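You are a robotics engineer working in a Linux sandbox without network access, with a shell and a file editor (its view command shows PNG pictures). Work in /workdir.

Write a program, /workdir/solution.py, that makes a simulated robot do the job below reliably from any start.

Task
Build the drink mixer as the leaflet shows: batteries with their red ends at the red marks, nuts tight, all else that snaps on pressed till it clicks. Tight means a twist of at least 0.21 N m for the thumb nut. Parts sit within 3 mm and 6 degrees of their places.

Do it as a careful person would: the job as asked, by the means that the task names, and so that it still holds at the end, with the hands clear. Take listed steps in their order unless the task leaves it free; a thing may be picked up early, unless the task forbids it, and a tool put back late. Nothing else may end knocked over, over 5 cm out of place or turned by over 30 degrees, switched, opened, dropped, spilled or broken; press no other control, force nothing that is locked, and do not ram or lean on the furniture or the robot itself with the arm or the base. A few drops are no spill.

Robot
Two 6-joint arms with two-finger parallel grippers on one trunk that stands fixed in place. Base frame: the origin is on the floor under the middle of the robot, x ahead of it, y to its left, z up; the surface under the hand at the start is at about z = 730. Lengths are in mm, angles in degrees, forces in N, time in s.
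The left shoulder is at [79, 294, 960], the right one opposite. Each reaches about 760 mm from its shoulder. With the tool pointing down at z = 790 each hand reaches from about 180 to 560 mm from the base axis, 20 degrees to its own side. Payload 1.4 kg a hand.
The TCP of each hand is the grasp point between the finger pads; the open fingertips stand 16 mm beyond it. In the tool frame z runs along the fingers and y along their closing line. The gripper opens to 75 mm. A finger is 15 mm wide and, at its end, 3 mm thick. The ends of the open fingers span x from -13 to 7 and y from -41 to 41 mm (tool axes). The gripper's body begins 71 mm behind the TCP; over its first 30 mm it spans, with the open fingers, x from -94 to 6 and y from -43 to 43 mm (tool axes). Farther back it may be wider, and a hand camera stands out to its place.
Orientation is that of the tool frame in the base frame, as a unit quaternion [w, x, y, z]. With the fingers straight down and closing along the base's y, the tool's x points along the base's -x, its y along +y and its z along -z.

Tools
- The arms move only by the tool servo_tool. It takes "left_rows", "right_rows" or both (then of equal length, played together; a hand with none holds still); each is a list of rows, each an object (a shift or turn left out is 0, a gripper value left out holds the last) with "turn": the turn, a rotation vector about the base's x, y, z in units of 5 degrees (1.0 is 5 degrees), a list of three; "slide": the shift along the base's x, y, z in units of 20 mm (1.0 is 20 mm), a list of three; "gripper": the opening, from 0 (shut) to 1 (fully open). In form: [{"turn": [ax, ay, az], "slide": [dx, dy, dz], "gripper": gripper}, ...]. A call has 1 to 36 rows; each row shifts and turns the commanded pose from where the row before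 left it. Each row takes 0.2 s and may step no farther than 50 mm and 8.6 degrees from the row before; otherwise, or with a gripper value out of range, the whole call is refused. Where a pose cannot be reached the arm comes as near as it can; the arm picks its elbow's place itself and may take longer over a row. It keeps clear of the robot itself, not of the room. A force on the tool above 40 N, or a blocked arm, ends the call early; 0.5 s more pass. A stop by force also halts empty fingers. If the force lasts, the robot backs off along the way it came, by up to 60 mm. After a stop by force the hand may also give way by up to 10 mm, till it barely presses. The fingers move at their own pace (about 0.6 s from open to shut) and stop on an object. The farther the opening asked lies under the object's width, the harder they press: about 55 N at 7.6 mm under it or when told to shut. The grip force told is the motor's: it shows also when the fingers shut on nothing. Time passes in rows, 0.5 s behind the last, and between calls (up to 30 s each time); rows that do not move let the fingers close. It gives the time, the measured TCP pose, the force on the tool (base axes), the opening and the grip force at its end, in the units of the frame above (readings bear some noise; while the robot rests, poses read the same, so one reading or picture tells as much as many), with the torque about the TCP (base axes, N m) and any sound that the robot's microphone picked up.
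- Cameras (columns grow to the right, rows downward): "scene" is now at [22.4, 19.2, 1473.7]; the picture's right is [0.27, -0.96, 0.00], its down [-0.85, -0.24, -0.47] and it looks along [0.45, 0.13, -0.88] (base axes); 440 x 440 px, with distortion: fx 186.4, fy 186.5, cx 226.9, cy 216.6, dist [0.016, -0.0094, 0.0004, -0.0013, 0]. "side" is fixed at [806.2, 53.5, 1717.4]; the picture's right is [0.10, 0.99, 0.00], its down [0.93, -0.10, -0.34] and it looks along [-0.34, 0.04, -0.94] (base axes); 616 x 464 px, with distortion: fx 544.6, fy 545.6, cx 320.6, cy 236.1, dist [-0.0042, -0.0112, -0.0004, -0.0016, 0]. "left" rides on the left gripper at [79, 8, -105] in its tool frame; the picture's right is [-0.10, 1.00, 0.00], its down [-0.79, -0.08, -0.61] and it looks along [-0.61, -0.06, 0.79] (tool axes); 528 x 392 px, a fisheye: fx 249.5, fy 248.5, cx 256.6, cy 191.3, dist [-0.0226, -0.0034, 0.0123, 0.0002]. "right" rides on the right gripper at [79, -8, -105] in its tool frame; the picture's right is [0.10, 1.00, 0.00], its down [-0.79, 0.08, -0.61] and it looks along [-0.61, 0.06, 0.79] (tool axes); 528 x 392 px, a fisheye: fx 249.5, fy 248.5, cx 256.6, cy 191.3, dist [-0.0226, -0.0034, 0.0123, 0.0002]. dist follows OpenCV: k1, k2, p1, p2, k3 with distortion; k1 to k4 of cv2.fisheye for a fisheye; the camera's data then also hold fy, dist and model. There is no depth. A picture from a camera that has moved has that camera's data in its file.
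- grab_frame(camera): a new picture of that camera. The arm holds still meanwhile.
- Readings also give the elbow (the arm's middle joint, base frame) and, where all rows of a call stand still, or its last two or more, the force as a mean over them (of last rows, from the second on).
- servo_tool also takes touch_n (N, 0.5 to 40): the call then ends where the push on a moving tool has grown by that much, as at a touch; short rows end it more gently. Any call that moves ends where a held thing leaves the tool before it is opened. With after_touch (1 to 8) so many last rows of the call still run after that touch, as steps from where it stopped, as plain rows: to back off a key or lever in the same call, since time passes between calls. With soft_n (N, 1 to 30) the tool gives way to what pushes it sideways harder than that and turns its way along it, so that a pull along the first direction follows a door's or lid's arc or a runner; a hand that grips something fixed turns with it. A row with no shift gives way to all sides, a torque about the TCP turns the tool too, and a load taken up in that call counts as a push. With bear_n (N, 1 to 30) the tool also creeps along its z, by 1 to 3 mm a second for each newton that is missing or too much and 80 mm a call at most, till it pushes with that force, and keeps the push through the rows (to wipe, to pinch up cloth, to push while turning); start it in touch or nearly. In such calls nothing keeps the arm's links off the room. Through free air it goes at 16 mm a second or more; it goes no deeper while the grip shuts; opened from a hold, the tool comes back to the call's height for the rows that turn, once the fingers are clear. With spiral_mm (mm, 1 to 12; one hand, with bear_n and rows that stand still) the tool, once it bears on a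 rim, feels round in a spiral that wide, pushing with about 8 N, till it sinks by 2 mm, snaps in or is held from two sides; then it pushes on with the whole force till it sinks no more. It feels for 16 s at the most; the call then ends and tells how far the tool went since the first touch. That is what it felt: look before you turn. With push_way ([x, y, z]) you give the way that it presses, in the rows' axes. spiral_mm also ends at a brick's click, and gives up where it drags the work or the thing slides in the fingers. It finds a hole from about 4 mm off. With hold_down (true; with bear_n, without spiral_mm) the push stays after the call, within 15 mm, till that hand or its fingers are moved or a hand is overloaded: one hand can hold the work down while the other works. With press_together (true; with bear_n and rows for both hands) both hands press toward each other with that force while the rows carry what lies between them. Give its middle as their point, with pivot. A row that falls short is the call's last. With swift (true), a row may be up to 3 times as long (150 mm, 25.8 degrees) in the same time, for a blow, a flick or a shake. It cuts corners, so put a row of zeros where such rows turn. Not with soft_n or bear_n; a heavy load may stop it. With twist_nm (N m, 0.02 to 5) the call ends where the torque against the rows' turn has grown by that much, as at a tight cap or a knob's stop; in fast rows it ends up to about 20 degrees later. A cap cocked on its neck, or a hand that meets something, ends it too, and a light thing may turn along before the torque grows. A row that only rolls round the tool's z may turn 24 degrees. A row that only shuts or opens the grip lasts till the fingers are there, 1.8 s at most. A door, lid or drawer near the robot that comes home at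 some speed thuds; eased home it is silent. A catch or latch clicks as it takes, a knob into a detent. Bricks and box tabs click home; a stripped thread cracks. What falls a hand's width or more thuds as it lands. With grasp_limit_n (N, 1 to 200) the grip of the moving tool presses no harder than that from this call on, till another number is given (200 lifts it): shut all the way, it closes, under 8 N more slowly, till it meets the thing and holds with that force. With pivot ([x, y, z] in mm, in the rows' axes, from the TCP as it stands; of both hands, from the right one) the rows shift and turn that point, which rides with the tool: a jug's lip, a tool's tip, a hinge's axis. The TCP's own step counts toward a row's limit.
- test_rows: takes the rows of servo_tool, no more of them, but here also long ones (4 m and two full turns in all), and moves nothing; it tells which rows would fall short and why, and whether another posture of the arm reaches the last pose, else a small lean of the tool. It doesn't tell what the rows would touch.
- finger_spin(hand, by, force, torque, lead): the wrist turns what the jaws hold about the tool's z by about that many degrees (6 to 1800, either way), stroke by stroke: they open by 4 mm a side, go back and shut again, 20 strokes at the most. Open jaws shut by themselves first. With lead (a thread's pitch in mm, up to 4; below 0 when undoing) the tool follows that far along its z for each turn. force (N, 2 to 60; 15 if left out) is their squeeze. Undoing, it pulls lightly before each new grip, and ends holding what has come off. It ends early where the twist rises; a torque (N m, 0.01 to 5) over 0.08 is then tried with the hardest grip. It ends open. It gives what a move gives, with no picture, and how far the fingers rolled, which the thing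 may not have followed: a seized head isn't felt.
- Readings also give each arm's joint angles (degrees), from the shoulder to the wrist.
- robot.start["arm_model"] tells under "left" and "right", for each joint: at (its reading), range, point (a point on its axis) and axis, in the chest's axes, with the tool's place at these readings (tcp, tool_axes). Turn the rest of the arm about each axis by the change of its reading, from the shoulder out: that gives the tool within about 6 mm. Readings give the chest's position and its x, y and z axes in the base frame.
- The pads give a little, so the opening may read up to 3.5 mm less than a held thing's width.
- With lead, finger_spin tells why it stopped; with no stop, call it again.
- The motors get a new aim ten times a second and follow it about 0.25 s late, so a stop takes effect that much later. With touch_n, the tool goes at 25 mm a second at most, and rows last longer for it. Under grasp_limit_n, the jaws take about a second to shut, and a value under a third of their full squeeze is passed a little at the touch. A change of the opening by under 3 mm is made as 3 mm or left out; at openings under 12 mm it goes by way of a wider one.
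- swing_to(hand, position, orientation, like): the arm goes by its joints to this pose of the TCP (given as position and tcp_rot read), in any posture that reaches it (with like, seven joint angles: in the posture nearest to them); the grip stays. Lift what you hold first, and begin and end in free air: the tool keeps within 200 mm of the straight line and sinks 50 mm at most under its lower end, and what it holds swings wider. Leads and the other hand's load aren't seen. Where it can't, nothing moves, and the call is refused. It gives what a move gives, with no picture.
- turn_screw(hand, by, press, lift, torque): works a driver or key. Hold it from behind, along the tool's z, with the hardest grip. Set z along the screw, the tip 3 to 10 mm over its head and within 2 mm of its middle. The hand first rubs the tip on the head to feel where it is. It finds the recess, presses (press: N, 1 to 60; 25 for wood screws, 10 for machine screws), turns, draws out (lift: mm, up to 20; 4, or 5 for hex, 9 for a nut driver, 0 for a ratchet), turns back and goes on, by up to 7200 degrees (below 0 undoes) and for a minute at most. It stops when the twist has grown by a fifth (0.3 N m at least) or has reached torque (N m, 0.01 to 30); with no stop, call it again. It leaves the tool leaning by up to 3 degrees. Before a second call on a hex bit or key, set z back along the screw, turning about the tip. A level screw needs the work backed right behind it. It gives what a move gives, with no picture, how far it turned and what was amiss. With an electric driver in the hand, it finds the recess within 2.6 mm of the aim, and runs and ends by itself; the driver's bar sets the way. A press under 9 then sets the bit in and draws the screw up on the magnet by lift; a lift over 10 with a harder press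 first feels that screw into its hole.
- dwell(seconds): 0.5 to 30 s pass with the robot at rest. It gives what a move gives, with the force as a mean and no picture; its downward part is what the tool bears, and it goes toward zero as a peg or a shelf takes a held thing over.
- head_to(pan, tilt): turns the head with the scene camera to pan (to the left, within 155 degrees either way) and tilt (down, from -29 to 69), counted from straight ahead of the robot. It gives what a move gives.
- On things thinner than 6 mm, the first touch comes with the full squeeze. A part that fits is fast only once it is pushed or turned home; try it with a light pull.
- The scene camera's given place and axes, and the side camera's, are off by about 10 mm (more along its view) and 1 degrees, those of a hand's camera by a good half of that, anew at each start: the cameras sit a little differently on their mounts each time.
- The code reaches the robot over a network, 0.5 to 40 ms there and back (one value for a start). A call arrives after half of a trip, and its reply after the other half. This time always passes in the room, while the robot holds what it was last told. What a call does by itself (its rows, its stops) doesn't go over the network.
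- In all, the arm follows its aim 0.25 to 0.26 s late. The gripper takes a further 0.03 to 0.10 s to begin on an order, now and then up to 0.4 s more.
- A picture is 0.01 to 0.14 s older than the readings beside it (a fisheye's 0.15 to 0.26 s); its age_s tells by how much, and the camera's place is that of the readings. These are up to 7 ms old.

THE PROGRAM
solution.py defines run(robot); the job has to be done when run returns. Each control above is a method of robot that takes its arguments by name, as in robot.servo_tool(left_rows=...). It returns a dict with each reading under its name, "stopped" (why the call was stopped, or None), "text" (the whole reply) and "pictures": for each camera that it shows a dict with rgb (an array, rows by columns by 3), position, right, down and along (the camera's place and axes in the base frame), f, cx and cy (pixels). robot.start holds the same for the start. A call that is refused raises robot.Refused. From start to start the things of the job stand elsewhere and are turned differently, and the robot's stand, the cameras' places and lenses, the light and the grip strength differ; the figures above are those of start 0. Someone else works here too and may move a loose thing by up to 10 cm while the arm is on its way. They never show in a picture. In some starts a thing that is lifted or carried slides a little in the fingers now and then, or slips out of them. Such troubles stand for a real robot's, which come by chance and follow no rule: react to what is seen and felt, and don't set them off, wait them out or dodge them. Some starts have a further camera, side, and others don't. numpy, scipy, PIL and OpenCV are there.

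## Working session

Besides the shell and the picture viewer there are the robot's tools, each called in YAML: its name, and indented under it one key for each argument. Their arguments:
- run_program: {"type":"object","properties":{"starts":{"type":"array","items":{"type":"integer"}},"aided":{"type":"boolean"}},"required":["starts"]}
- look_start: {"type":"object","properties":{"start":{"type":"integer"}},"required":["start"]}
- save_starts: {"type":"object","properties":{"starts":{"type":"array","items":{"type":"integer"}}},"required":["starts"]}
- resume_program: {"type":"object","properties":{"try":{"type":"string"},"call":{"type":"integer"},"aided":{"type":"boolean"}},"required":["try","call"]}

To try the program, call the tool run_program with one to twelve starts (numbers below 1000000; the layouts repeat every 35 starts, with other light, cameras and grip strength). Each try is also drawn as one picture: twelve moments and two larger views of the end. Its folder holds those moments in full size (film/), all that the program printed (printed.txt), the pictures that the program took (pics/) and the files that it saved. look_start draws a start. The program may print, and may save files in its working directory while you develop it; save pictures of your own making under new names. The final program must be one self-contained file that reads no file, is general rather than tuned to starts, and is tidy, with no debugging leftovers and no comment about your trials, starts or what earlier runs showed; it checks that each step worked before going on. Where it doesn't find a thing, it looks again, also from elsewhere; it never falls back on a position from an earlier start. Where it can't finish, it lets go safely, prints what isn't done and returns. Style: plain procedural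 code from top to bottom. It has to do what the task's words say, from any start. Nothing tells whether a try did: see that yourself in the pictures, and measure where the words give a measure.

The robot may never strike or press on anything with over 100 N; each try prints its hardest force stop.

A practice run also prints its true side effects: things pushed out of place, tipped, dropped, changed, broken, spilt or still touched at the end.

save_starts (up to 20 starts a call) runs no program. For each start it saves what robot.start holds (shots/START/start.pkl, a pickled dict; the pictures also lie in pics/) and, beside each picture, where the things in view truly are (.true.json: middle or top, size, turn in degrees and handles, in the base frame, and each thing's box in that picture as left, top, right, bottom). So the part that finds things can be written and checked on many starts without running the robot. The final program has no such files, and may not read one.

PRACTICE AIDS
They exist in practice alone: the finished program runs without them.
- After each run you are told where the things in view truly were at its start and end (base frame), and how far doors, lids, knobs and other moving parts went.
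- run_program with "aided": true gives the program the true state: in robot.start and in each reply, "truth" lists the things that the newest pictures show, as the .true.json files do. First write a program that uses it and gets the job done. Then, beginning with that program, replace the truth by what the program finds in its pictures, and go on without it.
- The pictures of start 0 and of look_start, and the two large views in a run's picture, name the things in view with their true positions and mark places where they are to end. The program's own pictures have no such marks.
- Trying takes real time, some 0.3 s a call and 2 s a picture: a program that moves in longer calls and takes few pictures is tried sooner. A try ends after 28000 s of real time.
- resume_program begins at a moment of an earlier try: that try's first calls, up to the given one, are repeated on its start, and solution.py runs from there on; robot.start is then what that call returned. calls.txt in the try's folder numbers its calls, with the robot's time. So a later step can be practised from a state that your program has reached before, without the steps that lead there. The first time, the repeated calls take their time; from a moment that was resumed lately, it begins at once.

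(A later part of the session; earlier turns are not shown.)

```bash
cd /workdir && cat src/65_holds.py src/75_handling.py
```

```text
# ---------------------------------------------------------------- ways to hold and to seat the parts

ANY_TURN = range(0, 360, 15)
TILTS = (-40, -30, -20, -10, 0, 10, 20, 28, 35, 42, 48, 52)


def hold(point, width, depth, tilt, heading=0, frame=np.eye(3), seats=True):
    """A way to hold a part: the tool's pose in the part's frame, with the fingers reaching so deep past the point."""
    R = pointing(0, tilt)
    outline = np.array([(6, 0, -60), (6, 0, 16), (-7, 0, 16), (-19, 0, 0), (-38, 0, -22)]) @ R.T
    level = outline[:, 2].min() + depth
    cuts = [a + (b - a) * (level - a[2]) / (b[2] - a[2]) for a, b in zip(outline, outline[1:]) if (a[2] - level) * (b[2] - level) < 0]
    pinch = (cuts[0] + cuts[-1]) / 2 @ R if tilt < 60 else np.array([-1.5, 0, 7])
    R = frame @ pointing(heading, tilt)
    return {"G": pose(point - R @ pinch, R), "pinch": pinch, "width": width, "tilt": abs(tilt), "seats": seats}


HOLDS = {
    "base": [hold((-86, y, 37), 58, 7, tilt, heading) for y in (-30, 0, 30) for tilt in TILTS[3:] for heading in (90, -90)],
    "battery": [hold((0, 0, -0.3), 13.7, 4, tilt, heading, LYING.T) for heading in (0, 180) for tilt in (-42, -32, -22, -10, 0, 10, 22, 32, 42, 48, 52)]
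               + [hold((0, 0, 0), 49, 4, tilt, heading, LYING.T, False) for heading in (90, -90) for tilt in TILTS],
    "knob": [hold((0, 0, 8), 20.8, 5, tilt) for tilt in TILTS] + [hold((0, 0, 10), 20.8, 3.5, 55)],
    "cover": [hold((0, 0, 14), width, 5, tilt, heading) for width, heading in ((11.2, 90), (42, 0)) for tilt in TILTS],
    "dish": [hold((0, y, 9), 2, 3.5, tilt) for y in (-29.2, 29.2) for tilt in (*TILTS[3:], 54)],
    "beaker": [hold((0, 0, 84), 57, 5, tilt) for tilt in (*TILTS, 57, 63, 69, 75, 80)],
    "sleeve": [hold((0, 0, z), 17.4, 12, tilt) for z in (75, 95) for tilt in (*TILTS[3:], 57, 63, 69, 75, 81)],
    "bridge": [hold((x, 0, 7), 43.6, 5, tilt) for x in (-30, 0, 30) for tilt in TILTS]
              + [hold((x, 0, 9), 56.5, 3.5, tilt, 90, seats=False) for x in (-39.5, 39.5) for tilt in TILTS[4:]],
    "ring": [hold((0, 0, 4.8), 21.2, 3.3, tilt) for tilt in TILTS],
    "nut": [hold((0, 0, 8), 27.2, 5, tilt) for tilt in TILTS],
    "whisk": [hold((0, 0, 106), 28.6, 4, tilt) for tilt in (*TILTS, 57, 63, 69, 75)]
             + [hold((-7.5, 0, 100.7), 20, 4, 0, heading, LYING.T, False) for heading in (90, -90)],
    "motor": [hold((0, 0, 28), 39.2, 8, tilt) for tilt in TILTS] + [hold((0, 0, 34), 39.2, 5, tilt) for tilt in (57, 62)],
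    "cap": [hold((0, 0, 20), 47.8, 8, tilt) for tilt in TILTS] + [hold((0, 0, 24), 47.8, 5, 57), hold((-3, 0, 26), 47.8, 3.5, 61)],
}
TURNS = {"base": (0,), "battery": (0,), "cover": (0, 180), "bridge": (0, 180)}
PICK_LIFT = {"sleeve": 90, "motor": 50, "cap": 50}
HOVER = 22
ROOM_TO_OPEN = 14


def fitting(places, entry, steepest=75, snaps=False, spare=8, R=np.eye(3)):
    """How a part goes on: its seats on the base, how far above them it meets its guide, the most the
    fingers may tilt, whether it snaps, and how much wider the fingers may open there."""
    return SimpleNamespace(seats=[pose(place, R) for place in places], entry=entry, steepest=steepest, snaps=snaps, spare=spare)


LEAFLET = {
    "battery": fitting([(-86, y, 31) for y in SLOTS], 16.5, 32, True, 3.5, LYING),
    "knob": fitting([(-26, -50, 24.5)], 8.5, 35, True),
    "cover": fitting([(-86, 0, 38)], 5, 35, True, 10),
    "dish": fitting([(50, 0, 24)], 4),
    "beaker": fitting([(50, 0, 28.5)], 8),
    "sleeve": fitting([(-4, 0, 24), (104, 0, 24)], 146),
    "bridge": fitting([(50, 0, 138)], 32),
    "ring": fitting([(-4, 0, 150), (104, 0, 150)], 20),
    "nut": fitting([(-4, 0, 166), (104, 0, 166)], 4),
    "whisk": fitting([(50, 0, 50)], 100),
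    "motor": fitting([(50, 0, 150)], 12, 28, True),
    "cap": fitting([(50, 0, 162)], 28, 28, True),
}


def ease(hand, T, width, maps, lift, seat=False):
    """How comfortably the hand comes straight down to this pose; below 0 if it cannot. A seat has room for the fingertips."""
    if reach(hand, T[:3, 3]) > 790:
        return -1
    postures = [joints(hand, T)]
    if joint_slack(hand, postures[0]) < 2:
        return -1
    postures.append(joints(hand, raised(T, lift)))
    slack = min(joint_slack(hand, q) for q in postures)
    if slack < 2:
        return -1
    postures += [joints(hand, raised(T, up)) for up in np.arange(20, lift - 10, 25)]
    tips, rest = 22, 22
    for q in postures:
        tips, rest = np.minimum((tips, rest), clearances(hand, q, width, maps))
        if (tips < 0 and not seat) or rest < 2:
            return -1
    tilt = tilt_of(T @ pose(R=DOWN))
    space = min(rest, 15) - 2 * max(7 - rest, 0) + 0.8 * min(tips, 7) + 0.6 * min(slack, 16)
    space -= 7 * (not seat and margin_of(maps, apply(T, SIGHT)) < 0)
    return max(12 + space - 0.1 * tilt - 0.1 * max(tilt - 30, 0) - 25 * min(abs(T[2, 1]), 0.2), 0)


def lift_at(kind, T):
    """How far straight up a part is taken from this pose to be free, also of a guide that it sits on."""
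    seats = [the_base()["T"] @ seat for seat in LEAFLET[kind].seats] if kind in LEAFLET else []
    guides = [seat[2, 3] + LEAFLET[kind].entry + HOVER - T[2, 3] for seat in seats if norm(gap(seat, T)[0][:2]) < 9 and T[2, 3] > seat[2, 3] - 9]
    return max([PICK_LIFT.get(kind, 45)] + guides)


def ways_to(kind, T, maps, among=None, seat=False):
    """For each hand and hold that can reach a part at this pose: the ease, and the best turn about the part's axis."""
    lift, spare = (LEAFLET[kind].entry + HOVER, LEAFLET[kind].spare) if seat else (lift_at(kind, T), ROOM_TO_OPEN)
    T, ways = grounded(kind, T), {}
    for hand, n in [(hand, n) for hand in SIDE for n in range(len(HOLDS[kind]))] if among is None else among:
        grip = HOLDS[kind][n]
        if not seat or (grip["seats"] and grip["tilt"] <= LEAFLET[kind].steepest):
            widths = [min(grip["width"] + spare, 75)] + [grip["width"]] * (kind == "battery" and not seat)
            best = max((min(ease(hand, T @ yawed(turn) @ grip["G"], width, maps, lift, seat) for width in widths), turn)
                       for turn in TURNS.get(kind, ANY_TURN))
            if best[0] >= 0:
                ways[hand, n] = best
    return ways
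# ---------------------------------------------------------------- handling the parts

PECKS = [(0, 0), (-2.3, 0), (2.3, 0), (-1.2, 2), (-1.2, -2), (1.2, 2), (1.2, -2), (0, 0), (-4.5, 0), (4.5, 0),
         (-3.5, 2), (-3.5, -2), (3.5, 2), (3.5, -2)]
LENGTHWISE_PECKS = [(0, 0), (-1.7, 0), (1.7, 0), (-3.4, 0), (3.4, 0), (0, 0), (-5, 0), (5, 0)]
WHISK_NECK = 9.5
NUT_SEAT, NUT_PITCH, NUT_TORQUE = 159, 1.25, 0.42


def grasp(hand, thing, n, turn):
    """Brings the fingers round a thing, looking on the way, and shuts them."""
    kind, grip = thing["kind"], HOLDS[thing["kind"]][n]
    thing["T"] = thing["T"] @ yawed(turn)
    lift = lift_at(kind, thing["T"])
    state.handled.add(kind)
    work_with(hand, grip["width"] + ROOM_TO_OPEN)
    travel(hand, raised(thing["T"] @ grip["G"], lift))
    views = [look(hand)]
    refit(thing, views)
    settle(hand, raised(thing["T"] @ grip["G"], lift - 3), 2.5)
    for up, within in ((20, 1.5), (0, 0.8)):
        follow(hand, [raised(thing["T"] @ grip["G"], up + 2)], 12)
        settle(hand, raised(thing["T"] @ grip["G"], up), within)
        views.append(look(hand))
        refit(thing, views)
    settle(hand, thing["T"] @ grip["G"], 1.2)
    jaws(hand, 0)
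    off = inv(tool(hand)) @ thing["T"] @ grip["G"]
    thing.update(grip=grip, G=grip["G"] @ inv(pose(off[:3, 3] * [1, 0, 1], rot(rotvec(off) * [0, 1, 0]))))
    state.held = thing
    trace("  shut", kind, off[:3, 3], rotvec(off), "w", state.width[hand])  #D
    if not is_holding(hand):
        release(hand, ROOM_TO_OPEN)
        raise Trouble(f"the fingers missed the {kind}")


def pick(hand, thing, n, turn):
    grasp(hand, thing, n, turn)
    if thing["kind"] == "sleeve" and abs(thing["T"][2, 3] - TABLE - 8) < 4 and tilt_of(thing["T"]) < 10:
        state.things.append({"kind": "peg", "T": pose([*thing["T"][:2, 3], TABLE])})
    check_hold(hand, lifted=False)
    back_out(hand)
    check_hold(hand)


def release(hand, spare):
    relax(hand)
    thing, state.held = state.held, None
    thing["T"] = tool(hand) @ inv(thing["G"])
    jaws(hand, max(thing["grip"]["width"], state.width[hand]) + spare)


def set_down(hand, T):
    """Sets the held part down on the table at this pose."""
    thing = state.held
    travel(hand, raised(T @ thing["G"], 35))
    check_hold(hand)
    follow(hand, [raised(T @ thing["G"], 9)], 10)
    settle(hand, raised(T @ thing["G"], 6), 1.2)
    lower(hand, raised(T @ thing["G"], -4), most=5)
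    release(hand, ROOM_TO_OPEN)
    thing["T"] = shifted(T, (thing["T"][:3, 3] - T[:3, 3]) * [1, 1, 0])
    back_out(hand)
    refit(thing, [look(hand)])


def rake(hand, thing, T, pull):
    """Sets the shut fingertips on a part, or into it, at this pose, and draws it along."""
    offset = T[:3, 3] - thing["T"][:3, 3]
    state.handled.add(thing["kind"])
    work_with(hand, 0)
    travel(hand, raised(T, 30))
    refit(thing, [look(hand)])
    T = pose([*(thing["T"][:3, 3] + offset)[:2], T[2, 3]], T[:3, :3])
    settle(hand, raised(T, 12), 1.5)
    lower(hand, T)
    press(hand, 3, apply(tool(hand), [0, 0, 16]))
    start = tool(hand)
    for _ in range(3):
        left = (pull - gap(start, tool(hand))[0]) * [1, 1, 0]
        if norm(left) < 8 or not servo(hand, rows_along(pose(), [pose(left * min(1, 45 / norm(left)))], 6) + [{}]):
            break
    thing["T"] = drawn(thing, gap(start, tool(hand))[0] * [1, 1, 0])
    trace("  raked", *gap(start, tool(hand)), state.reply[hand + "_wrist_force"])  #D
    back_out(hand)
    refit(thing, [look(hand)])


def drawn(thing, pull):
    """Where a part ends when the fingertips on it move so far: one that lies on its side rolls half as far."""
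    across = np.cross(UP, thing["T"][:3, 2])
    return shifted(thing["T"], pull - across * (across @ pull) / 2)


def drag_base(hand, n):
    """Takes the base by its battery box and slides it to its goal."""
    base = the_base()
    grasp(hand, base, n, 0)
    goal = base["goal"] @ base["G"]
    goal[2, 3] = tool(hand)[2, 3]
    steer(hand, [goal], 8)
    for _ in range(3):
        shift, turn = gap(tool(hand), goal)
        servo(hand, rows_along(pose(), [pose(shift.clip(-15, 15) * [1, 1, 0], rot(turn.clip(-5, 5) * [0, 0, 1]))], 8) + [{}])
    release(hand, ROOM_TO_OPEN)
    back_out(hand)
    refit_base(look(hand), 20)


def over(seat, up, aside=(0, 0, 0)):
    """The tool's pose that has the held part so far above its seat."""
    return shifted(the_base()["T"] @ seat @ state.held["G"], UP * up + aside)


def touch(hand, seat, entry, offset):
    """Lets the part down on its guide, off the middle along and across the fingers. Gives the height above the seat that it comes to."""
    closing = tool(hand)[:3, 1] * [1, 1, 0]
    aside = offset[0] * np.cross(closing, UP) + offset[1] * closing
    relax(hand)
    steer(hand, [over(seat, entry + 7, (tool(hand)[:3, 3] - over(seat, 0)[:3, 3]) * [1, 1, 0])])
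    settle(hand, over(seat, entry + 5, aside), 1.0)
    height = entry - 7 + lower(hand, over(seat, entry - 7, aside))
    trace("  touch", offset, "%.1f" % (height - entry), part_at(hand, seat))  #D
    if not is_holding(hand):
        raise Trouble(f"the {state.held['kind']} was knocked out of the fingers")
    return height


def enter(hand, seat, entry):
    """Tries spot after spot till the part sinks past its guide's rim; a shallow guide's rim is felt first."""
    rim = entry if entry > 6 else touch(hand, seat, entry, (6, 0))
    pecks = LENGTHWISE_PECKS if state.held["kind"] == "battery" else PECKS
    return any(touch(hand, seat, entry, offset) < rim - (4.5 if entry > 6 else 2.2) for offset in pecks)


def sink(hand, seat, height):
    """Lowers the part along its guide. Gives how far above this height it stays."""
    return lower(hand, over(seat, height, (tool(hand)[:3, 3] - over(seat, 0)[:3, 3]) * [1, 1, 0]))


def press_home(hand, at, snaps):
    """Presses down through this point, harder and harder, till a snap is heard."""
    point = apply(inv(tool(hand)), at)
    for newtons in (9, 13, 17, 21, 25, 29):
        if state.snaps > snaps or not press(hand, newtons, apply(tool(hand), point)):
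            break
        trace("  press", newtons, tool(hand)[:3, 3], state.reply[hand + "_wrist_force"])  #D
    relax(hand)
    return state.snaps > snaps


def fingertips_at(point, R):
    """The tool's pose, with these axes, at which the shut fingers' lowest part is at this point."""
    tips = np.vstack([TIP, TIP * [1, -1, 1]]) @ R.T
    return pose(point - tips[tips[:, 2] < tips[:, 2].min() + 1].mean(0), R)


def push_home(hand, thing):
    """Presses a part that lies in its seat with the shut fingertips. Tells whether it snapped."""
    top = np.r_[apply(thing["T"], MIDDLES[thing["kind"]])[:2], apply(thing["T"], SKINS[thing["kind"]])[:, 2].max()]
    T, snaps = fingertips_at(top, tool(hand)[:3, :3]), state.snaps
    jaws(hand, 0)
    settle(hand, raised(T, 7), 1.0)
    lower(hand, raised(T, -4))
    press_home(hand, top, snaps)
    follow(hand, [raised(T, 25)], 8)
    return state.snaps > snaps


def insert(hand, seat):
    """Takes the held part from above its seat all the way in. Tells whether it got there; it may still have to snap."""
    kind, snaps = state.held["kind"], state.snaps
    how = LEAFLET[kind]
    travel(hand, over(seat, how.entry + HOVER))
    refit_base(check_hold(hand))
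    follow(hand, [over(seat, how.entry + 10)], 10)
    settle(hand, over(seat, how.entry + 8), 1.2)
    refit_base(check_hold(hand), 0)
    if not enter(hand, seat, how.entry):
        return False
    if kind == "whisk" and (sink(hand, seat, WHISK_NECK + 5) > 3 or not enter(hand, seat, WHISK_NECK)):
        return False
    height = sink(hand, seat, -5) - 5
    trace("  down %.1f" % height, part_at(hand, seat))  #D
    middle = apply(tool(hand) @ inv(state.held["G"]), MIDDLES[kind])
    if how.snaps:
        return height < 11 and (press_home(hand, middle, snaps) or height < 6)
    if height > 3.5:
        press(hand, 9, middle)
        trace("  pushed", part_at(hand, seat))  #D
        relax(hand)
        height = sink(hand, seat, -5) - 5
    return height < 4.5


def mount(hand, thing, seat, turn):
    """Seats the held part, lets go and looks whether it sits."""
    snaps = state.snaps
    if not any(insert(hand, seat @ yawed(turn)) for _ in range(2)):
        raise Trouble(f"the {thing['kind']} does not go in")
    release(hand, LEAFLET[thing["kind"]].spare)
    follow(hand, [raised(tool(hand), 30)], 8)
    finish(hand, thing, seat, state.snaps > snaps)


def finish(hand, thing, seat, snapped):
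    """Looks whether a part sits; one that has yet to snap is pressed home first."""
    thing["checked"] = True
    sits = sits_at(thing, seat, look(hand))
    if LEAFLET[thing["kind"]].snaps and not snapped:
        snapped = push_home(hand, thing)
        sits = sits_at(thing, seat, look(hand)) and (snapped or state.snaps > sum(LEAFLET[part["kind"]].snaps for part in mounted()))
    if sits:
        thing.update(seat=seat, T=the_base()["T"] @ seat)


def widest_stroke(nut):
    """The hand, the hold and the first and last angle of the longest clockwise stroke on a nut."""
    maps, strokes = room(nut), []
    for hand in SIDE:
        for grip in HOLDS["nut"]:
            poses = [nut["T"] @ yawed(turn) @ grip["G"] for turn in ANY_TURN]
            free = [min(joint_slack(hand, joints(hand, raised(T, up))) for up in (-8, 0)) > 7 and ease(hand, T, 37, maps, 20, True) >= 0 for T in poses]
            span = -15
            for k, clear in enumerate(free * 2):
                span = min(span + 15, 180) if clear else -15
                strokes.append((span - grip["tilt"] + 20 * (hand == state.hand), span, hand, grip, 15 * k))
    _, span, hand, grip, first = max(strokes, key=lambda stroke: stroke[0])
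    if span < 30:
        raise Trouble("no room to turn the nut")
    return hand, grip, first, first - span


def twist(hand, T, degrees, **options):
    """Commands a further clockwise turn about this pose's axis."""
    steps = np.linspace(0, degrees, math.ceil(degrees / 5) + 1)[1:]
    path = [as_read(hand, T @ yawed(-step) @ inv(T) @ tool(hand)) for step in steps]
    return servo(hand, rows_along(state.read[hand], path, 20), **options)


def pull_tight(hand, T, room_left):
    """Turns on by small steps, as far as there is room, till the nut bears the torque."""
    torques = [0]
    for _ in range(int(min(room_left, 45) / 3)):
        if not twist(hand, T, 3) or not servo(hand, [{}, {}]):
            break
        torques.append(state.reply[hand + "_torque"][2])
        if min(torques[-2:]) > NUT_TORQUE - 0.05 and np.mean(torques[-2:]) > NUT_TORQUE:
            trace("  tight", np.array(torques) * 100)  #D
            return True
    trace("  not tight", np.array(torques) * 100)  #D
    return False


def tighten(nut):
    """Screws a nut down stroke by stroke till it is tight."""
    hand, grip, first, last = widest_stroke(nut)
    trace("TIGHTEN", hand, grip["tilt"], first, last)  #D
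    work_with(hand, 37)
    travel(hand, raised(nut["T"] @ yawed(first) @ grip["G"], 20))
    for stroke in range(int(4000 / (first - last))):
        if stroke % 4 == 0:
            refit_base(look(hand))
        T = nut["T"]
        settle(hand, T @ yawed(first) @ grip["G"], 1.0)
        jaws(hand, 0)
        if abs(state.width[hand] - grip["width"]) > 3:
            jaws(hand, 37)
            del nut["seat"]
            raise Trouble("the nut is off its post")
        start = tool(hand)
        free = servo(hand, [row([0, 0, -3])]) and twist(hand, T, first - last, twist_nm=0.2)
        turned = (yaw_of(start @ inv(tool(hand))) + 30) % 360 - 30
        trace("  stroke", stroke, "%.0f" % turned, (inv(T) @ tool(hand) @ inv(grip["G"]))[:3, 3], nut["seat"][2, 3], state.reply[hand + "_torque"])  #D
        nut["tight"] = not free and pull_tight(hand, T, first - last - turned + 5)
        relax(hand)
        jaws(hand, 37)
        nut["seat"] = raised(nut["seat"], max(-NUT_PITCH * turned / 360, NUT_SEAT - nut["seat"][2, 3]))
        put_base(the_base()["T"])
        if nut["tight"]:
            return
        now = first - (yaw_of(start @ inv(tool(hand))) + 30) % 360 + 30
        follow(hand, [nut["T"] @ yawed(turn) @ grip["G"] for turn in [*np.arange(now, first, 7), first]], 25)
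    raise Trouble("the nut does not get tight")
```

```bash
cd /workdir && cat src/80_planning.py src/90_run.py
```

```text
# ---------------------------------------------------------------- choosing what to do

COMFORT = 34
RAKE_POINTS = {"dish": (4, 12, 17), "bridge": (-4, 0), "battery": (-18, -13), "cover": (0, 3), "ring": (-6, 0), "nut": (-5, 0), "knob": (-5,), "cap": (-9,)}
NUISANCE = {"whisk": 40, "beaker": 25, "sleeve": 1000, "tray": 1000, "peg": 1000}


def movable():
    return [thing for thing in loose() if thing["kind"] != "sleeve"]


def suspects(place, things):
    """Groups of the things near a place that may be what hinders the hand, the smallest first."""
    near = sorted(things, key=lambda thing: norm(thing["T"][:2, 3] - place[:2]))
    return [[]] + [[thing] for thing in near[:6]] + [near[:count] for count in (2, 4, 8) if count <= len(near)]


def merit(kind, way, *eases):
    """A chain of moves is about as good as its tightest one; a hold that has failed counts less."""
    return min(eases) + 0.4 * np.mean(eases) - 7 * state.failed.count((kind, way))


def best_ways(ways, count):
    """The easiest few ways of each hand."""
    return [way for hand in SIDE for way in sorted((way for way in ways if way[0] == hand), key=ways.get, reverse=True)[:count]]


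def free_spots(thing, base, keep_free):
    """Poses on the bare table with room for this part, the roomy and near ones first; tall parts keep away from the base."""
    kind = thing["kind"]
    free = state.bare & (state.clutter <= TABLE) & ~keep_free
    for other in all_but(thing):
        free &= ~footprint(other, 0)
    distance = cv2.distanceTransform(free.astype(np.uint8), cv2.DIST_L2, 5) * CELL
    rests = [yawed(yaw) for yaw in (range(0, 180, 45) if kind in OBLONG else [0]) if kind != "battery"]
    rests += [yawed(yaw) @ RESTS[kind][-1] for yaw in range(0, 360, 45) if tilt_of(thing["T"]) > 45]
    spots = [shifted(rest, place) for place in lattice(range(230, 530, 35), range(-455, 456, 35), [TABLE]) for rest in rests]
    rooms = [distance[cells(apply(T, LOADS[kind]))].min() for T in spots]
    busy = apply(base, lattice((-86, -4, 104), [0], [0]))
    costs = [0.05 * norm(T[:3, 3] - thing["T"][:3, 3]) + 0.05 * norm(T[:2, 3] - [340, 0]) - min(space, 40)
             + 0.006 * MIDDLES[kind][2] * max(0, 210 - norm(busy - T[:3, 3]).min()) for T, space in zip(spots, rooms)]
    return [spots[k] for k in np.argsort(costs) if rooms[k] > 14]


def plan_move(thing, picks, base, keep_free):
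    """The best way to a spot from which the part can later go to its seat: merit, way, and the spot as it is put there."""
    kind, maps = thing["kind"], room(thing)
    later, at_seat = {}, room(the_base(), *movable(), thing, also=[{"kind": "base", "T": base}])
    for seat in free_seats(kind):
        for way, result in ways_to(kind, base @ seat, at_seat, seat=True).items():
            later[way] = max(result, later.get(way, result))
    best = (-99, None, None)
    for tried, T in enumerate(free_spots(thing, base, keep_free)):
        if best[0] > min(1.4 * best_ease(later), 1.4 * best_ease(picks) + 5, 45) - tried / 8:
            break
        puts = ways_to(kind, T, maps, best_ways(picks, 3))
        again = ways_to(kind, T, maps, best_ways(later, 4)) if puts else {}
        then = max((min(again[way][0], later[way][0]) for way in again), default=-20)
        if puts and not again and kind != "battery":
            then += best_ease(ways_to(kind, T, maps, [way for way in later if HOLDS[kind][way[1]]["tilt"] > 40])) / 2
        for way, (ease_there, turn) in puts.items():
            score = merit(kind, way, min(picks[way][0], ease_there) + 5, then)
            if score > best[0]:
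                best = (score, way, T @ yawed(turn))
    return best


def plan_rake(thing, maps):
    """The best way to draw a part toward the robot with the fingertips: its merit, the hand, the tool's pose and the pull.
    Round parts are pressed behind their middle, lest they tip; a battery is rolled a short way under a finger's flat side."""
    kind = thing["kind"]
    if kind not in RAKE_POINTS:
        return None
    middle, rolls = apply(thing["T"], MIDDLES[kind]), kind == "battery"
    hand = min(SIDE, key=lambda hand: reach(hand, middle))
    heading, top = bearing(hand, middle), apply(grounded(kind, thing["T"]), SKINS[kind])[:, 2].max()
    toward = -rot([0, 0, heading])[:, 0]
    pulls = [rot([0, 0, turn]) @ toward * length for length in ((40,) if rolls else (90, 60, 35)) for turn in (0, 30, -30, 60, -60)[:5 - 2 * rolls]]
    pulls = [pull for pull in pulls if all(maps[2][footprint(thing, 0, drawn(thing, pull * share))].max() < TABLE + 9 for share in (0.35, 0.7, 1))]
    gains = [np.clip(best_ease(ways_to(kind, drawn(thing, pull), maps)), 0, 30) + 0.1 * pull @ toward for pull in pulls]
    order, options = np.argsort(gains)[::-1], []
    for tilt, roll, turn in lattice((15, 35, 45, 52, 58, 63, 68)[3 * rolls:], (90, -90, 60, -60, 0)[:5 - 3 * rolls], (0, 12, -12)):
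        for rank, near in enumerate(RAKE_POINTS[kind]):
            point = np.r_[(middle + toward * near)[:2], top - (8 if rolls else 6 if kind in ("dish", "bridge") else 3)]
            T = fingertips_at(point, pointing(heading + turn, tilt, roll))
            there = ease(hand, T, 0, maps, 30, True)
            k = next((k for k in order if there >= 0 and min(ease(hand, shifted(T, pulls[k] * share), 0, maps, 30, True) for share in (0.5, 1)) >= 0), None)
            if k is not None:
                options.append((there + gains[k] - 3 * rank + 8 * (abs(roll) == 90 and kind != "bridge"), hand, T, pulls[k]))
    return max(options, key=lambda option: option[0], default=None)


def move_away(thing, base, keep_free, depth=0):
    """Puts a part where it is out of the way and handy; else draws it nearer, or first moves what hinders either."""
    kind, front = thing["kind"], shifted(thing["T"], [-100, 0, 0])
    groups = suspects(thing["T"][:3, 3] - [50, 0, 0], [other for other in movable() if other is not thing and depth < 2])
    for least in (14, None, 0):
        for hindering in groups:
            maps = room(thing, *hindering)
            picks = {} if least is None else ways_to(kind, thing["T"], maps)
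            drawing = least is None and plan_rake(thing, maps)
            if not drawing and not (picks and best_ease(picks) >= least):
                continue
            if hindering:
                return move_away(hindering[0], base, keep_free | footprint(thing, 70) | footprint(thing, 70, front), depth + 1)
            if drawing:
                trace("RAKE", kind, thing["T"][:2, 3], drawing[1], "tilt %d" % tilt_of(drawing[2] @ pose(R=DOWN)), drawing[3], "ease %d" % drawing[0])  #D
                return rake(drawing[1], thing, *drawing[2:])
            return relocate(thing, picks, *plan_move(thing, picks, base, keep_free)[1:])
    raise Trouble(f"the {kind} cannot be reached")


def relocate(thing, picks, way, T):
    if way is None:
        raise Trouble(f"no room to put the {thing['kind']} down")
    trace("MOVE", thing["kind"], thing["T"][:2, 3], "to", T[:2, 3], way, "tilt", HOLDS[thing["kind"]][way[1]]["tilt"], "ease %d" % picks[way][0])  #D
    state.failed.append((thing["kind"], way))
    pick(way[0], thing, way[1], picks[way][1])
    set_down(way[0], T)
    state.failed.pop()
    thing["moves"] = thing.get("moves", 0) + 1


def strain(base):
    """How awkward it is to work on the base at this pose."""
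    near, far = np.sort([[reach(hand, place) for place in apply(base, lattice((-86, -4, 104), [0], [0]))] for hand in SIDE], 0)
    return 0.5 * (near - 470).clip(0).sum() + 0.12 * (far - 540).clip(0).sum()


def best_ease(ways):
    return max(ways.values(), default=[-50])[0]


def access(thing, maps):
    """How well the hands get at a part, from 0 to 60."""
    return 60 if best_ease(ways_to(thing["kind"], thing["T"], maps)) >= 14 else min(60, (plan_rake(thing, maps) or [0])[0])


def cramp(base, far):
    """How much the things that stay where they are hinder the work low on the base at this pose, and how much the mixer shields far parts."""
    there = [{"kind": "base", "T": base}]
    maps = room(the_base(), *movable(), also=there)
    cost = sum(2 * max(0, 26 - best_ease(ways_to(kind, base @ seat, maps, seat=True))) for kind in ("battery", "knob") for seat in LEAFLET[kind].seats)
    there += [{"kind": kind, "T": base @ LEAFLET[kind].seats[0]} for kind in ("bridge", "motor")]
    maps, covered = room(the_base(), *movable(), also=there), sweep(base)
    return cost + sum(2 * (unshielded - access(thing, maps)) for thing, unshielded in far if not lies_on(thing, covered))


def sweep(goal):
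    """The table that the base slides over on its way to this pose."""
    base = the_base()
    covered = footprint(base, 16, goal)
    for share in (0.2, 0.4, 0.6, 0.8):
        covered |= footprint(base, 8, between(base["T"], goal, share))
    return covered & ~footprint(base, 0)


def lies_on(thing, covered):
    return covered[cells(apply(thing["T"], LOADS[thing["kind"]]))].any()


def in_the_way(covered):
    return [thing for thing in state.things[1:] if lies_on(thing, covered)]


def drag_ways(goal, grips, maps):
    """Those of the grips that stay in reach and clear all the way to the goal."""
    for share in (1, 0.66, 0.33):
        there = ways_to("base", between(the_base()["T"], goal, share), maps, list(grips))
        grips = {way: min(grips[way], there[way]) for way in there}
    return grips


def plan_base():
    """Where the base is best worked on, if not where it stands."""
    base, maps = the_base(), room(the_base(), *movable())
    grips = ways_to("base", base["T"], room(*movable()))
    grips = {way: grips[way] for way in best_ways(grips, 8)}
    goals = [yawed(yaw_of(base["T"]) + turn, base["T"][:3, 3] + shift) for turn in (0, -12, 12, -24, 24, -40, 40, -60, 60)
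             for shift in lattice(range(0, -261, -20), range(-120, 121, 20), [0])]
    costs = [strain(T) + 25 + 0.05 * norm(gap(base["T"], T)[0]) + 0.4 * norm(gap(base["T"], T)[1]) for T in goals]
    far = [(thing, access(thing, maps)) for thing in movable() if min(reach(hand, thing["T"][:3, 3]) for hand in SIDE) > 580]
    least, best = strain(base["T"]) + cramp(base["T"], far), None
    for k in np.argsort(costs):
        if costs[k] >= least or not grips:
            break
        covered = sweep(goals[k])
        cost = costs[k] + sum(NUISANCE.get(thing["kind"], 15) for thing in in_the_way(covered))
        if cost < least and (covered & (state.clutter > TABLE + 40)).sum() < 40:
            cost += 3 * max(0, 26 - best_ease(drag_ways(goals[k], grips, maps)))
            cost += cramp(goals[k], far) if cost < least else 0
            if cost < least:
                least, best = cost, goals[k]
    trace("BASE", base["T"][:2, 3], "%.0f" % yaw_of(base["T"]), "strain %d" % strain(base["T"]), "cost %d" % least, best is not None and (best[:2, 3], int(yaw_of(best))))  #D
    return best


def place_base():
    """One move toward having the base where the hands reach all over it; what lies in its way is put aside first."""
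    base = the_base()
    if "goal" not in base:
        base["goal"] = plan_base()
    if base["goal"] is None or norm(np.concatenate(gap(base["T"], base["goal"]))) < 20:
        return True
    covered, box = sweep(base["goal"]), apply(between(base["T"], base["goal"], 0.5), [-86, 0, 0])
    if in_the_way(covered):
        move_away(min(in_the_way(covered), key=lambda thing: thing["T"][0, 3]), base["goal"], covered)
        return False
    for least in (18, 0):
        for hindering in suspects(box - [60, 0, 0], movable()):
            ways = drag_ways(base["goal"], ways_to("base", base["T"], room(*hindering)), room(base, *hindering))
            if best_ease(ways) >= least:
                if hindering:
                    move_away(hindering[0], base["goal"], covered | footprint(hindering[0], 70))
                else:
                    drag_base(*max(ways, key=lambda way: merit("base", way, ways[way][0])))
                return False
    return True


def clear_seats(kind):
    """Moves a loose part that keeps the hand from a seat. Tells whether there was one."""
    base = the_base()
    for seat in free_seats(kind):
        T = base["T"] @ seat
        now = best_ease(ways_to(kind, T, room(), seat=True))
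        for hindering in suspects(T[:3, 3], [thing for thing in movable() if thing.get("moves", 0) < 2])[1:] if now < 24 else []:
            if best_ease(ways_to(kind, T, room(*hindering), seat=True)) > now + 5:
                move_away(max(hindering, key=lambda thing: MIDDLES[thing["kind"]][2]), base["T"], footprint(base, 70))
                return True
    return False


def check_seated(kind):
    """Takes a close look at a part that was found lying in a seat. Tells whether there was one."""
    for thing, seat in itertools.product(loose(kind), free_seats(kind)):
        off = inv(the_base()["T"] @ seat) @ thing["T"]
        ways = norm(off[:3, 3]) < 10 and tilt_of(off) < 12 and not thing.get("checked") and ways_to(kind, thing["T"], room(thing), seat=True)
        if ways:
            hand, n = max(ways, key=ways.get)
            work_with(hand, HOLDS[kind][n]["width"] + LEAFLET[kind].spare)
            travel(hand, raised(thing["T"] @ yawed(ways[hand, n][1]) @ HOLDS[kind][n]["G"], 30))
            finish(hand, thing, seat, False)
            return True
    return False


def fit_next(kind):
    """One move toward having all parts of this kind on the base. Tells whether they all are."""
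    if not free_seats(kind):
        return True
    if not loose(kind):
        raise Trouble(f"no {kind} is to be seen")
    if check_seated(kind) or clear_seats(kind):
        return False
    base, nowhere, jobs, reachable = the_base()["T"], np.zeros(MAP_SIZE, bool), [], []
    for thing in loose(kind):
        maps = room(thing)
        picks = ways_to(kind, thing["T"], maps)
        reachable.append((best_ease(picks) - 10 * thing.get("moves", 0), thing))
        for seat in free_seats(kind):
            for way, (ease_there, turn) in ways_to(kind, base @ seat, maps, list(picks), True).items():
                jobs.append((merit(kind, way, picks[way][0], ease_there), thing, picks, way, seat, turn))
    score, thing, picks, way, seat, turn = max(jobs, key=lambda job: job[0], default=[-99] + [None] * 5)
    if thing is None or (best_ease(picks) < 14 and not thing.get("moves") and kind != "sleeve"):
        thing = thing or max(reachable, key=lambda pair: pair[0])[1]
        if thing.get("moves", 0) > 2:
            raise Trouble(f"the {kind} cannot be brought to its place")
        move_away(thing, base, nowhere)
        return False
    if score < COMFORT and thing.get("moves", 0) < 2:
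        better, *move = plan_move(thing, picks, base, nowhere)
        if better > score + (16 if kind in ("sleeve", "whisk") else 4) + 6 * thing.get("moves", 0):
            relocate(thing, picks, *move)
            return False
    trace("JOB", kind, thing["T"][:2, 3], seat[:2, 3], way, "tilt", HOLDS[kind][way[1]]["tilt"], picks[way][1], turn, "merit %d" % score)  #D
    state.failed.append((kind, way))
    pick(way[0], thing, way[1], picks[way][1])
    mount(way[0], thing, seat, turn)
    if "seat" in thing:
        state.failed.pop()
    return not free_seats(kind)


def fit_nuts():
    """One move toward having both nuts on and tight. Tells whether they are."""
    slack = [nut for nut in mounted("nut") if not nut.get("tight")]
    if slack:
        tighten(slack[0])
    else:
        fit_next("nut")
    return sum(bool(nut.get("tight")) for nut in mounted("nut")) == 2


def free_the_hands():
    """Puts down what is held, and takes the hand up."""
    hand, thing = state.hand, state.held
    if thing and (thing["kind"] == "base" or not is_holding(hand)):
        release(hand, 8)
    elif thing:
        back_out(hand)
        way = (hand, next(n for n, grip in enumerate(HOLDS[thing["kind"]]) if grip is thing["grip"]))
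        _, way, T = plan_move(thing, {way: (30, 0)}, the_base()["T"], np.zeros(MAP_SIZE, bool))
        if way is None:
            raise Trouble(f"no room to put the {thing['kind']} down")
        set_down(hand, T)
    for hand in SIDE:
        back_out(hand)


def persevere(step, *args):
    """Repeats a step till it is done; after any trouble the hands are freed and the table is looked over anew."""
    troubles, unsure = 0, not state.things
    for _ in range(40):
        try:
            if unsure:
                free_the_hands()
                take_stock(look_around())
                unsure = False
            checkpoint_now()  #D
            if step(*args):
                return True
        except (Trouble, state.robot.Refused) as trouble:
            print("Trouble:", trouble)
            trace_trouble(trouble)  #D
            troubles, unsure = troubles + 1, True
            if troubles > 12:
                break
    return False
def begin(robot):
    state.robot = robot
    note(robot.start)
    state.aim = dict(state.read)
    views, _ = survey()
    state.clutter = robot_heights()
    try:
        take_stock(views)
    except Trouble as trouble:
        print("Trouble:", trouble)


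def build():
    steps = [("base", place_base)] + [(kind, fit_nuts) if kind == "nut" else (kind, fit_next, kind) for kind in LEAFLET]
    if state.things and mounted():  #D
        steps = steps[1:]  #D
    while steps and persevere(*steps[0][1:]):
        steps.pop(0)
    try:
        free_the_hands()
        for hand in (state.hand or "left", OTHER[state.hand or "left"]):
            park(hand)
    except (Trouble, state.robot.Refused) as trouble:
        print("Trouble:", trouble)
    print("Not done: " + ", ".join(step[0] for step in steps) if steps else "The mixer is built.")


def run(robot):
    begin(robot)
    build()
```

```bash
cd /workdir && cat src/70_looking.py src/45_robot.py src/50_survey.py
```

```text
# ---------------------------------------------------------------- keeping track of the parts

FIRM = ("sleeve", "bridge", "motor")


def the_base():
    return state.things[0]


def mounted(*kinds):
    return [thing for thing in state.things if "seat" in thing and (thing["kind"] in kinds or not kinds)]


def loose(*kinds):
    return [thing for thing in state.things if "seat" not in thing and thing["kind"] in (kinds or LEAFLET)]


def free_seats(kind):
    return [seat for seat in LEAFLET[kind].seats if not any(norm(part["seat"][:2, 3] - seat[:2, 3]) < 9 for part in mounted(kind))]


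def put_base(T):
    the_base()["T"] = T
    for part in mounted():
        part["T"] = T @ part["seat"]


def take_stock(views):
    """Finds the base and all parts that are not yet on it, and maps the rest of the room."""
    fitted, known = mounted(), []
    add_depth(views, [])
    for kind, count in COUNTS.items():
        wanted = count - len(mounted(kind))
        seats = [known[0]["T"] @ seat for seat in free_seats(kind)] if kind in state.handled and known else []
        found = search(kind, views, known, wanted, [thing["T"] for thing in loose(kind)], seats) if wanted else []
        trace("found", kind, *["%.2f@%d,%d,%d" % (t["score"], *t["T"][:3, 3]) for t in found[:wanted + 1]])  #D
        found = [thing for thing in found[:wanted] if thing["score"] > 0.28]
        if kind == "base":
            if not found:
                raise Trouble("the base is not to be seen")
            for part in fitted:
                part["T"] = found[0]["T"] @ part["seat"]
            found += fitted + loose("peg")
        known += found
        add_depth(views, found)
    state.things = known
    state.clutter, state.bare = map_clutter(views)


def look_around():
    """New pictures of the whole table, from above all that has been built."""
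    views, maps = [], room()
    for hand in SIDE:
        work_with(hand, 75)
        for place in SURVEY:
            try:
                travel(hand, raised(mirrored(hand, *place), 35), maps)
            except Trouble:
                continue
            views.append(dict(picture(hand), clear=state.clear[hand]))
    return views


def look(hand):
    """A close picture; what the hand holds hides part of it."""
    view = picture(hand)
    if state.held:
        state.held["T"] = view["tool"] @ inv(state.held["G"])
        view["hands"].append((SHAPES[state.held["kind"]], state.held["T"]))
    return view


def moved(piece, by):
    if "planes" in piece:
        return hull(piece["corners"] + by)
    return dict(piece, low=piece["low"] + by[2], high=piece["high"] + by[2], at=piece["at"] + by * [1, 1, 0])


def refit_base(view, radius=10):
    """Fits the base, with the parts that sit on it without play, to a close picture."""
    T, firm = the_base()["T"], mounted(*FIRM)
    shape = SHAPES["base"] + [moved(piece, part["seat"][:3, 3]) for part in firm for piece in SHAPES[part["kind"]]]
    others = shapes_near(all_but(the_base(), state.held, *firm), T[:3, 3])
    starts = [T] + ([slide_onto(shape, yawed(yaw_of(T), [*T[:2, 3], TABLE]), [view], radius, others)] if radius else [])
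    T, match = max((fit(shape, start, [view], [3, 3, 1.5, 0.6, 0.6, 2], others) for start in starts), key=lambda result: result[1])
    trace("  base", *gap(the_base()["T"], T), "m %.2f" % match)  #D
    if match < 0.27:
        raise Trouble("the base is not where it was")
    put_base(T)


def refit(thing, views):
    """Fits a loose part to close pictures, unless something hides most of it; the first picture also has to show that it is there."""
    kind, T = thing["kind"], thing["T"]
    if kind == "base":
        return refit_base(views[-1])
    others, view = shapes_near(all_but(thing), T[:3, 3]), views[-1]
    if len(shown_edges(SHAPES[kind], T, view, others)[0]) < 0.55 * len(shown_edges(SHAPES[kind], T, view, [])[0]):
        return
    if len(views) == 1:
        T = slide_onto(SHAPES[kind], T, views, 7, others)
    T, match = fit(SHAPES[kind], T, views, leeway(kind), others, pose(apply(T, MIDDLES[kind])))
    trace("  fit", kind, *gap(thing["T"], T), "m %.2f c %.2f" % (match, paint_match(kind, T, [view], others)))  #D
    colour = paint_match(kind, T, [view], others)
    if (match < 0.14 and colour < 0.4) or (len(views) == 1 and match < 0.3 and colour < 0.15):
        raise Trouble(f"the {kind} is not where it was")
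    thing["T"] = T


def is_holding(hand):
    width = state.held["grip"]["width"]
    return max(width - 3.5, 0.6) < state.width[hand] < width + 3.5


def check_hold(hand, lifted=True):
    """Takes a picture and corrects where the part sits in the fingers: they push it level as they shut, and later it may slide down."""
    thing = state.held
    if not is_holding(hand):
        raise Trouble(f"the {thing['kind']} is not in the fingers")
    view = look(hand)
    closing = view["tool"][:3, 1]
    frame = yawed(np.degrees(np.arctan2(-closing[0], closing[1])), apply(view["tool"], thing["grip"]["pinch"]))
    spread = [0.3, 0.7, 1.5, 0.7, 3, 0.7] if lifted else [1, 1, 0.3, 0.7, 1, 1]
    others = shapes_near(all_but(thing), frame[:3, 3])
    fits = [fit(SHAPES[thing["kind"]], raised(thing["T"], -drop), [dict(view, hands=view["hands"][:2])], spread, others, frame)
            for drop in ((0, 4, 8, 12) if lifted else (0,))]
    T, match = max(fits, key=lambda result: result[1] + 0.08 * (result is fits[0]))
    trace("  in hand", *gap(inv(frame) @ thing["T"], inv(frame) @ T), "m", *["%.2f" % f[1] for f in fits])  #D
    if match > 0.15:
        thing["T"], thing["G"] = T, inv(T) @ view["tool"]
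    return view


def sits_at(thing, seat, view):
    """Whether a picture shows the part in its seat; its pose is set to what is seen."""
    refit_base(view)
    kind, T = thing["kind"], the_base()["T"] @ seat
    others = shapes_near(all_but(thing), T[:3, 3])
    frame = pose(apply(T, MIDDLES[kind]))
    fits = [fit(SHAPES[kind], start, [view], [2, 2, 0.7, 1, 1, 2], others, frame) for start in (T, slide_onto(SHAPES[kind], T, [view], 8, others))]
    thing["T"], match = max(fits, key=lambda result: result[1] + 0.08 * (result is fits[0]))
    shift, turn = gap(inv(the_base()["T"]) @ T, inv(the_base()["T"]) @ thing["T"])
    trace("  SITS", kind, shift, turn, "m", *["%.2f" % f[1] for f in fits], "c %.2f" % paint_match(kind, thing["T"], [view], others))  #D
    return match > 0.15 and norm(shift) < 3.5
# ---------------------------------------------------------------- the robot

state = SimpleNamespace(robot=None, reply=None, read={}, aim={}, width={}, play={"left": 0.0, "right": 0.0},
                        errors={"left": np.zeros(24), "right": np.zeros(24)}, mount={}, given_mount={}, wood={},
                        foot={}, offsets={}, clear={}, way_out={"left": 0, "right": 0}, snaps=0,
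                        things=[], clutter=None, bare=None, hand=None, held=None, failed=[], handled=set())


class Trouble(Exception):
    """A step did not go as it should."""


def note(reply):
    for hand in SIDE:
        w, x, y, z = reply[hand + "_tcp_rot"]
        T = pose(reply[hand + "_position"], Rotation.from_quat([x, y, z, w]).as_matrix())
        swing = inverse(hand, T)[0] - inverse(hand, state.read.get(hand, T))[0]
        state.play[hand] = np.clip(state.play[hand] + swing / 0.15, -1, 1)
        state.read[hand], state.width[hand] = T, reply[hand + "_gripper_width"]
    state.reply = reply
    listen(reply)
    return reply


def listen(reply):
    state.snaps += sum("heard" in line and ("snap" in line or "click" in line) for line in reply["text"].splitlines())


def tool(hand):
    """Where the hand's TCP truly is."""
    return true_flange(hand, state.read[hand], state.errors[hand], state.play[hand])


def as_read(hand, T):
    return read_flange(hand, T, state.errors[hand], state.play[hand])


def row(shift=(0, 0, 0), turn=(0, 0, 0)):
    return {"slide": [float(v) / 20 for v in shift], "turn": [float(v) / 5 for v in turn]}


def rows_along(start, path, pace):
    """Rows that lead through these poses, at most pace mm each."""
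    rows = []
    for goal in path:
        shift, turn = gap(start, goal)
        count = math.ceil(max(norm(shift) / pace, norm(turn) / 8, 1e-6))
        rows += [row(shift / count, turn / count)] * count
        start = goal
    return rows


def servo(hand, rows, **options):
    """Plays rows and keeps track of the commanded pose. Tells whether they ran to their end."""
    for first in range(0, len(rows), 36):
        reply = note(state.robot.servo_tool(**{hand + "_rows": rows[first:first + 36]}, **options))
        if reply["stopped"] or "out of reach" in reply["text"]:
            state.aim[hand] = state.read[hand]
            if state.held and "left the tool" in reply["text"]:
                raise Trouble(f"the {state.held['kind']} slipped out of the fingers")
            return False
        for step in rows[first:first + 36]:
            aim = state.aim.get(hand, state.read[hand])
            state.aim[hand] = pose(aim[:3, 3] + 20 * np.array(step.get("slide", 0)), rot(5 * np.array(step.get("turn", [0, 0, 0]))) @ aim[:3, :3])
    return True


def steer(hand, path, pace=5, **options):
    """Commands the hand along these poses, whatever holds it back."""
    return servo(hand, rows_along(state.aim[hand], [as_read(hand, T) for T in path], pace) + [{}], **options)


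def follow(hand, path, pace=35, **options):
    """Moves a free hand from where it is along these poses."""
    state.aim[hand] = state.read[hand]
    return steer(hand, path, pace, **options)


def nudge(hand, T, share):
    """Moves the joints gently a share of the way to this pose; a nearly straight elbow, which would swing far, is spared."""
    q = inverse(hand, state.read[hand])
    start, places, axes = forward(hand, q)
    slopes = np.r_[np.radians(np.cross(axes, start[:3, 3] - places)).T, 3 * axes.T]
    shift, turn = gap(start, as_read(hand, T))
    change = share * np.linalg.solve(slopes.T @ slopes + 0.3 * np.eye(6), slopes.T @ np.r_[shift, 3 * turn])
    path = [forward(hand, on_the_way)[0] for on_the_way in np.linspace(q, q + change, math.ceil(np.abs(change).max() / 1.3) + 1)[1:]]
    return servo(hand, rows_along(start, path, 10) + [{}])


def settle(hand, T, within=0.8):
    """Nudges the hand, which trails its command, until it stands at this pose."""
    state.aim[hand] = state.read[hand]
    for tried in range(11):
        shift, turn = gap(tool(hand), T)
        if max(norm(shift), norm(turn)) < within * (1 + max(tried - 3, 0) / 4) or not nudge(hand, T, 1 if norm(shift) > 3 else 0.8):
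            break
        if norm(gap(state.read[hand], state.aim[hand])[0]) > 25:
            relax(hand)
            break
    state.aim[hand] = state.read[hand]
    if norm(gap(tool(hand), T)[0]) > 5 + within:
        trace("  held back", *gap(tool(hand), T), state.reply[hand + "_wrist_force"])  #D
        raise Trouble("the hand is held back")


def jaws(hand, width, **options):
    return servo(hand, [{"gripper": float(np.clip(width / 75, 0, 1))}, {}], **options)


def raw_picture(hand):
    reply = state.robot.grab_frame(camera=hand)
    listen(reply)
    shot = reply["pictures"][hand]
    axes = Rotation.from_matrix(np.array([shot["right"], shot["down"], shot["along"]]).T).as_matrix()
    return {"hand": hand, "rgb": shot["rgb"], "focal": np.array([shot["f"], shot["fy"]]), "centre": np.array([shot["cx"], shot["cy"]]),
            "dist": shot["dist"], "T": pose(shot["position"], axes), "read": state.read[hand], "play": state.play[hand]}


def develop(view, hands):
    """Adds the colours, as shares of the table's, and what hides the view."""
    height, width = view["rgb"].shape[:2]
    view["colour"] = view["rgb"].astype(np.float32) / state.wood[view["hand"]]
    view["field"] = np.zeros((height, width), np.float32)
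    view["field"][3:-3, 3:-3] = np.hypot(*np.ogrid[3 - height // 2:height // 2 - 3, 3 - width // 2:width // 2 - 3]) < 250
    view["hands"] = hands
    return view


def picture(hand):
    view = raw_picture(hand)
    view["tool"] = true_flange(hand, view["T"] @ inv(state.given_mount[hand]), state.errors[hand], view["play"])
    view["T"], view["clear"] = view["tool"] @ state.mount[hand], True
    return develop(view, [(gripper(state.width[hand]), view["tool"]), (gripper(state.width[OTHER[hand]]), tool(OTHER[hand]))])


def press(hand, newtons, at):
    """Bears straight down through this point: each soft joint is asked for the torque that takes."""
    q = inverse(hand, state.read[hand])
    T, places, axes = forward(hand, q)
    torques = np.cross(axes, T[:3, 3] + at - tool(hand)[:3, 3] - places)[:, 2] * newtons / 1000
    return servo(hand, rows_along(state.aim[hand], [forward(hand, q - np.degrees(torques / STIFFNESS))[0]], 10) + [{}] * 2)


def relax(hand):
    """Takes the command back to where the hand stands, for as long as that eases it and does not just move it."""
    before = np.inf
    for _ in range(4):
        lead = norm(gap(state.aim[hand], state.read[hand])[0])
        if not 1.5 < lead < 0.7 * before:
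            break
        servo(hand, rows_along(state.aim[hand], [state.read[hand]], 15) + [{}])
        before = lead
    state.aim[hand] = state.read[hand]


def lower(hand, T, most=9.0):
    """Lets the hand straight down to this pose, steering it on the way, till it is there or bears on something.
    Gives how far above the pose it stays."""
    sunk = 0
    for _ in range(60):
        shift, turn = gap(tool(hand), T)
        lead, twist = gap(state.read[hand], state.aim[hand])
        if shift[2] > -0.7 or lead[2] < -most - 8 * (sunk > 1):
            break
        aside = 0.7 * shift[:2] - 0.5 * lead[:2] * (norm(lead[:2]) > 6)
        down = np.clip(-shift[2] / 2 - 4, 2.5, 22) if lead[2] > -6 else 2.5
        if not servo(hand, rows_along(pose(), [pose([*aside, -down], rot(0.5 * turn * (norm(twist) < 4)))], 6) + [{}]):
            break
        sunk = gap(tool(hand), T)[0][2] - shift[2]
    return -gap(tool(hand), T)[0][2]
# ---------------------------------------------------------------- the survey

# The left hand's poses, high over the table, as x, y, z, heading, tilt and roll; the right hand mirrors them.
SURVEY = [(250, 330, 950, 5, -8, 0), (330, 470, 960, 15, 12, -25), (450, 420, 965, 15, 22, 35), (470, 270, 960, 0, 28, -5),
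          (400, 230, 940, -10, 0, -60), (300, 200, 940, -15, -5, 60), (480, 130, 965, -20, 26, 30), (440, 10, 960, -35, 20, -35),
          (330, 0, 945, -45, 8, 20), (240, 90, 945, -40, -12, -30), (330, 150, 990, -20, 15, 5), (400, 330, 935, 5, 5, 75)]
PARK = (230, 430, 980, 30, 0, 0)


def mirrored(hand, x, y, z, heading, tilt, roll):
    s = SIDE[hand]
    return pose([x, y * s, z], pointing(heading * s, tilt, roll * s))


def survey_pictures(hand):
    views = []
    for place in SURVEY:
        follow(hand, [mirrored(hand, *place)] * 2)
        views.append(raw_picture(hand))
    follow(hand, [mirrored(hand, *PARK)])
    mounts = np.array([inv(view["read"]) @ view["T"] for view in views])
    state.given_mount[hand] = pose(mounts[:, :3, 3].mean(0), Rotation.from_matrix(mounts[:, :3, :3]).mean().as_matrix())
    table = np.stack(np.meshgrid(np.arange(200, 560, 10.0), np.arange(-350, 350, 10.0), [TABLE]), -1).reshape(-1, 3)
    backdrop = np.percentile([view["rgb"] for view in views], 75, axis=0).astype(np.float32)
    clear = backdrop.mean(2) > 0.6 * np.median(backdrop[:140, 150:380])
    seen = [sample(view["rgb"], pixels)[sample(clear.astype(np.float32), pixels) > 0.99] for view in views for pixels in [project(view, table)]]
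    state.clear[hand], state.wood[hand] = clear, np.median(np.vstack(seen), 0).astype(np.float32)
    for view in views:
        view.update(mount=state.given_mount[hand], read=view["T"] @ inv(state.given_mount[hand]), clear=clear)
        develop(view, [])
    return views, develop(dict(views[0], rgb=backdrop), [])


def survey():
    """Pictures of the whole table, from which the arms' errors and the fingers' places are worked out."""
    for hand in SIDE:
        jaws(hand, 75)
        follow(hand, [mirrored(hand, *PARK)])
    taken = {hand: survey_pictures(hand) for hand in SIDE}
    views = taken["left"][0] + taken["right"][0]
    errors, share = calibrate(views)
    for hand, (own, backdrop) in taken.items():
        backdrop["T"] = step_pose(errors[hand][18:]) @ state.given_mount[hand]
        fingers, _ = fit(finger_tips(hand, 75), pose(), [backdrop], [3, 3, 3, 0.5, 0.5, 1.5], spans=(8, 6, 4, 3, 2, 1.5, 1.5))
        state.errors[hand] = np.r_[errors[hand][:18], fingers[:3, 3], rotvec(fingers)]
        state.mount[hand] = inv(fingers) @ backdrop["T"]
        state.foot[hand] = foot_pose(hand, errors[hand])
        state.offsets[hand] = joint_errors(hand, np.array([0, 60, 70, 30, 90, 0]), errors[hand], 0)
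        for view in own:
            view["hands"] = [(gripper(75), view["T"] @ inv(state.mount[hand]))]
    return views, share
```

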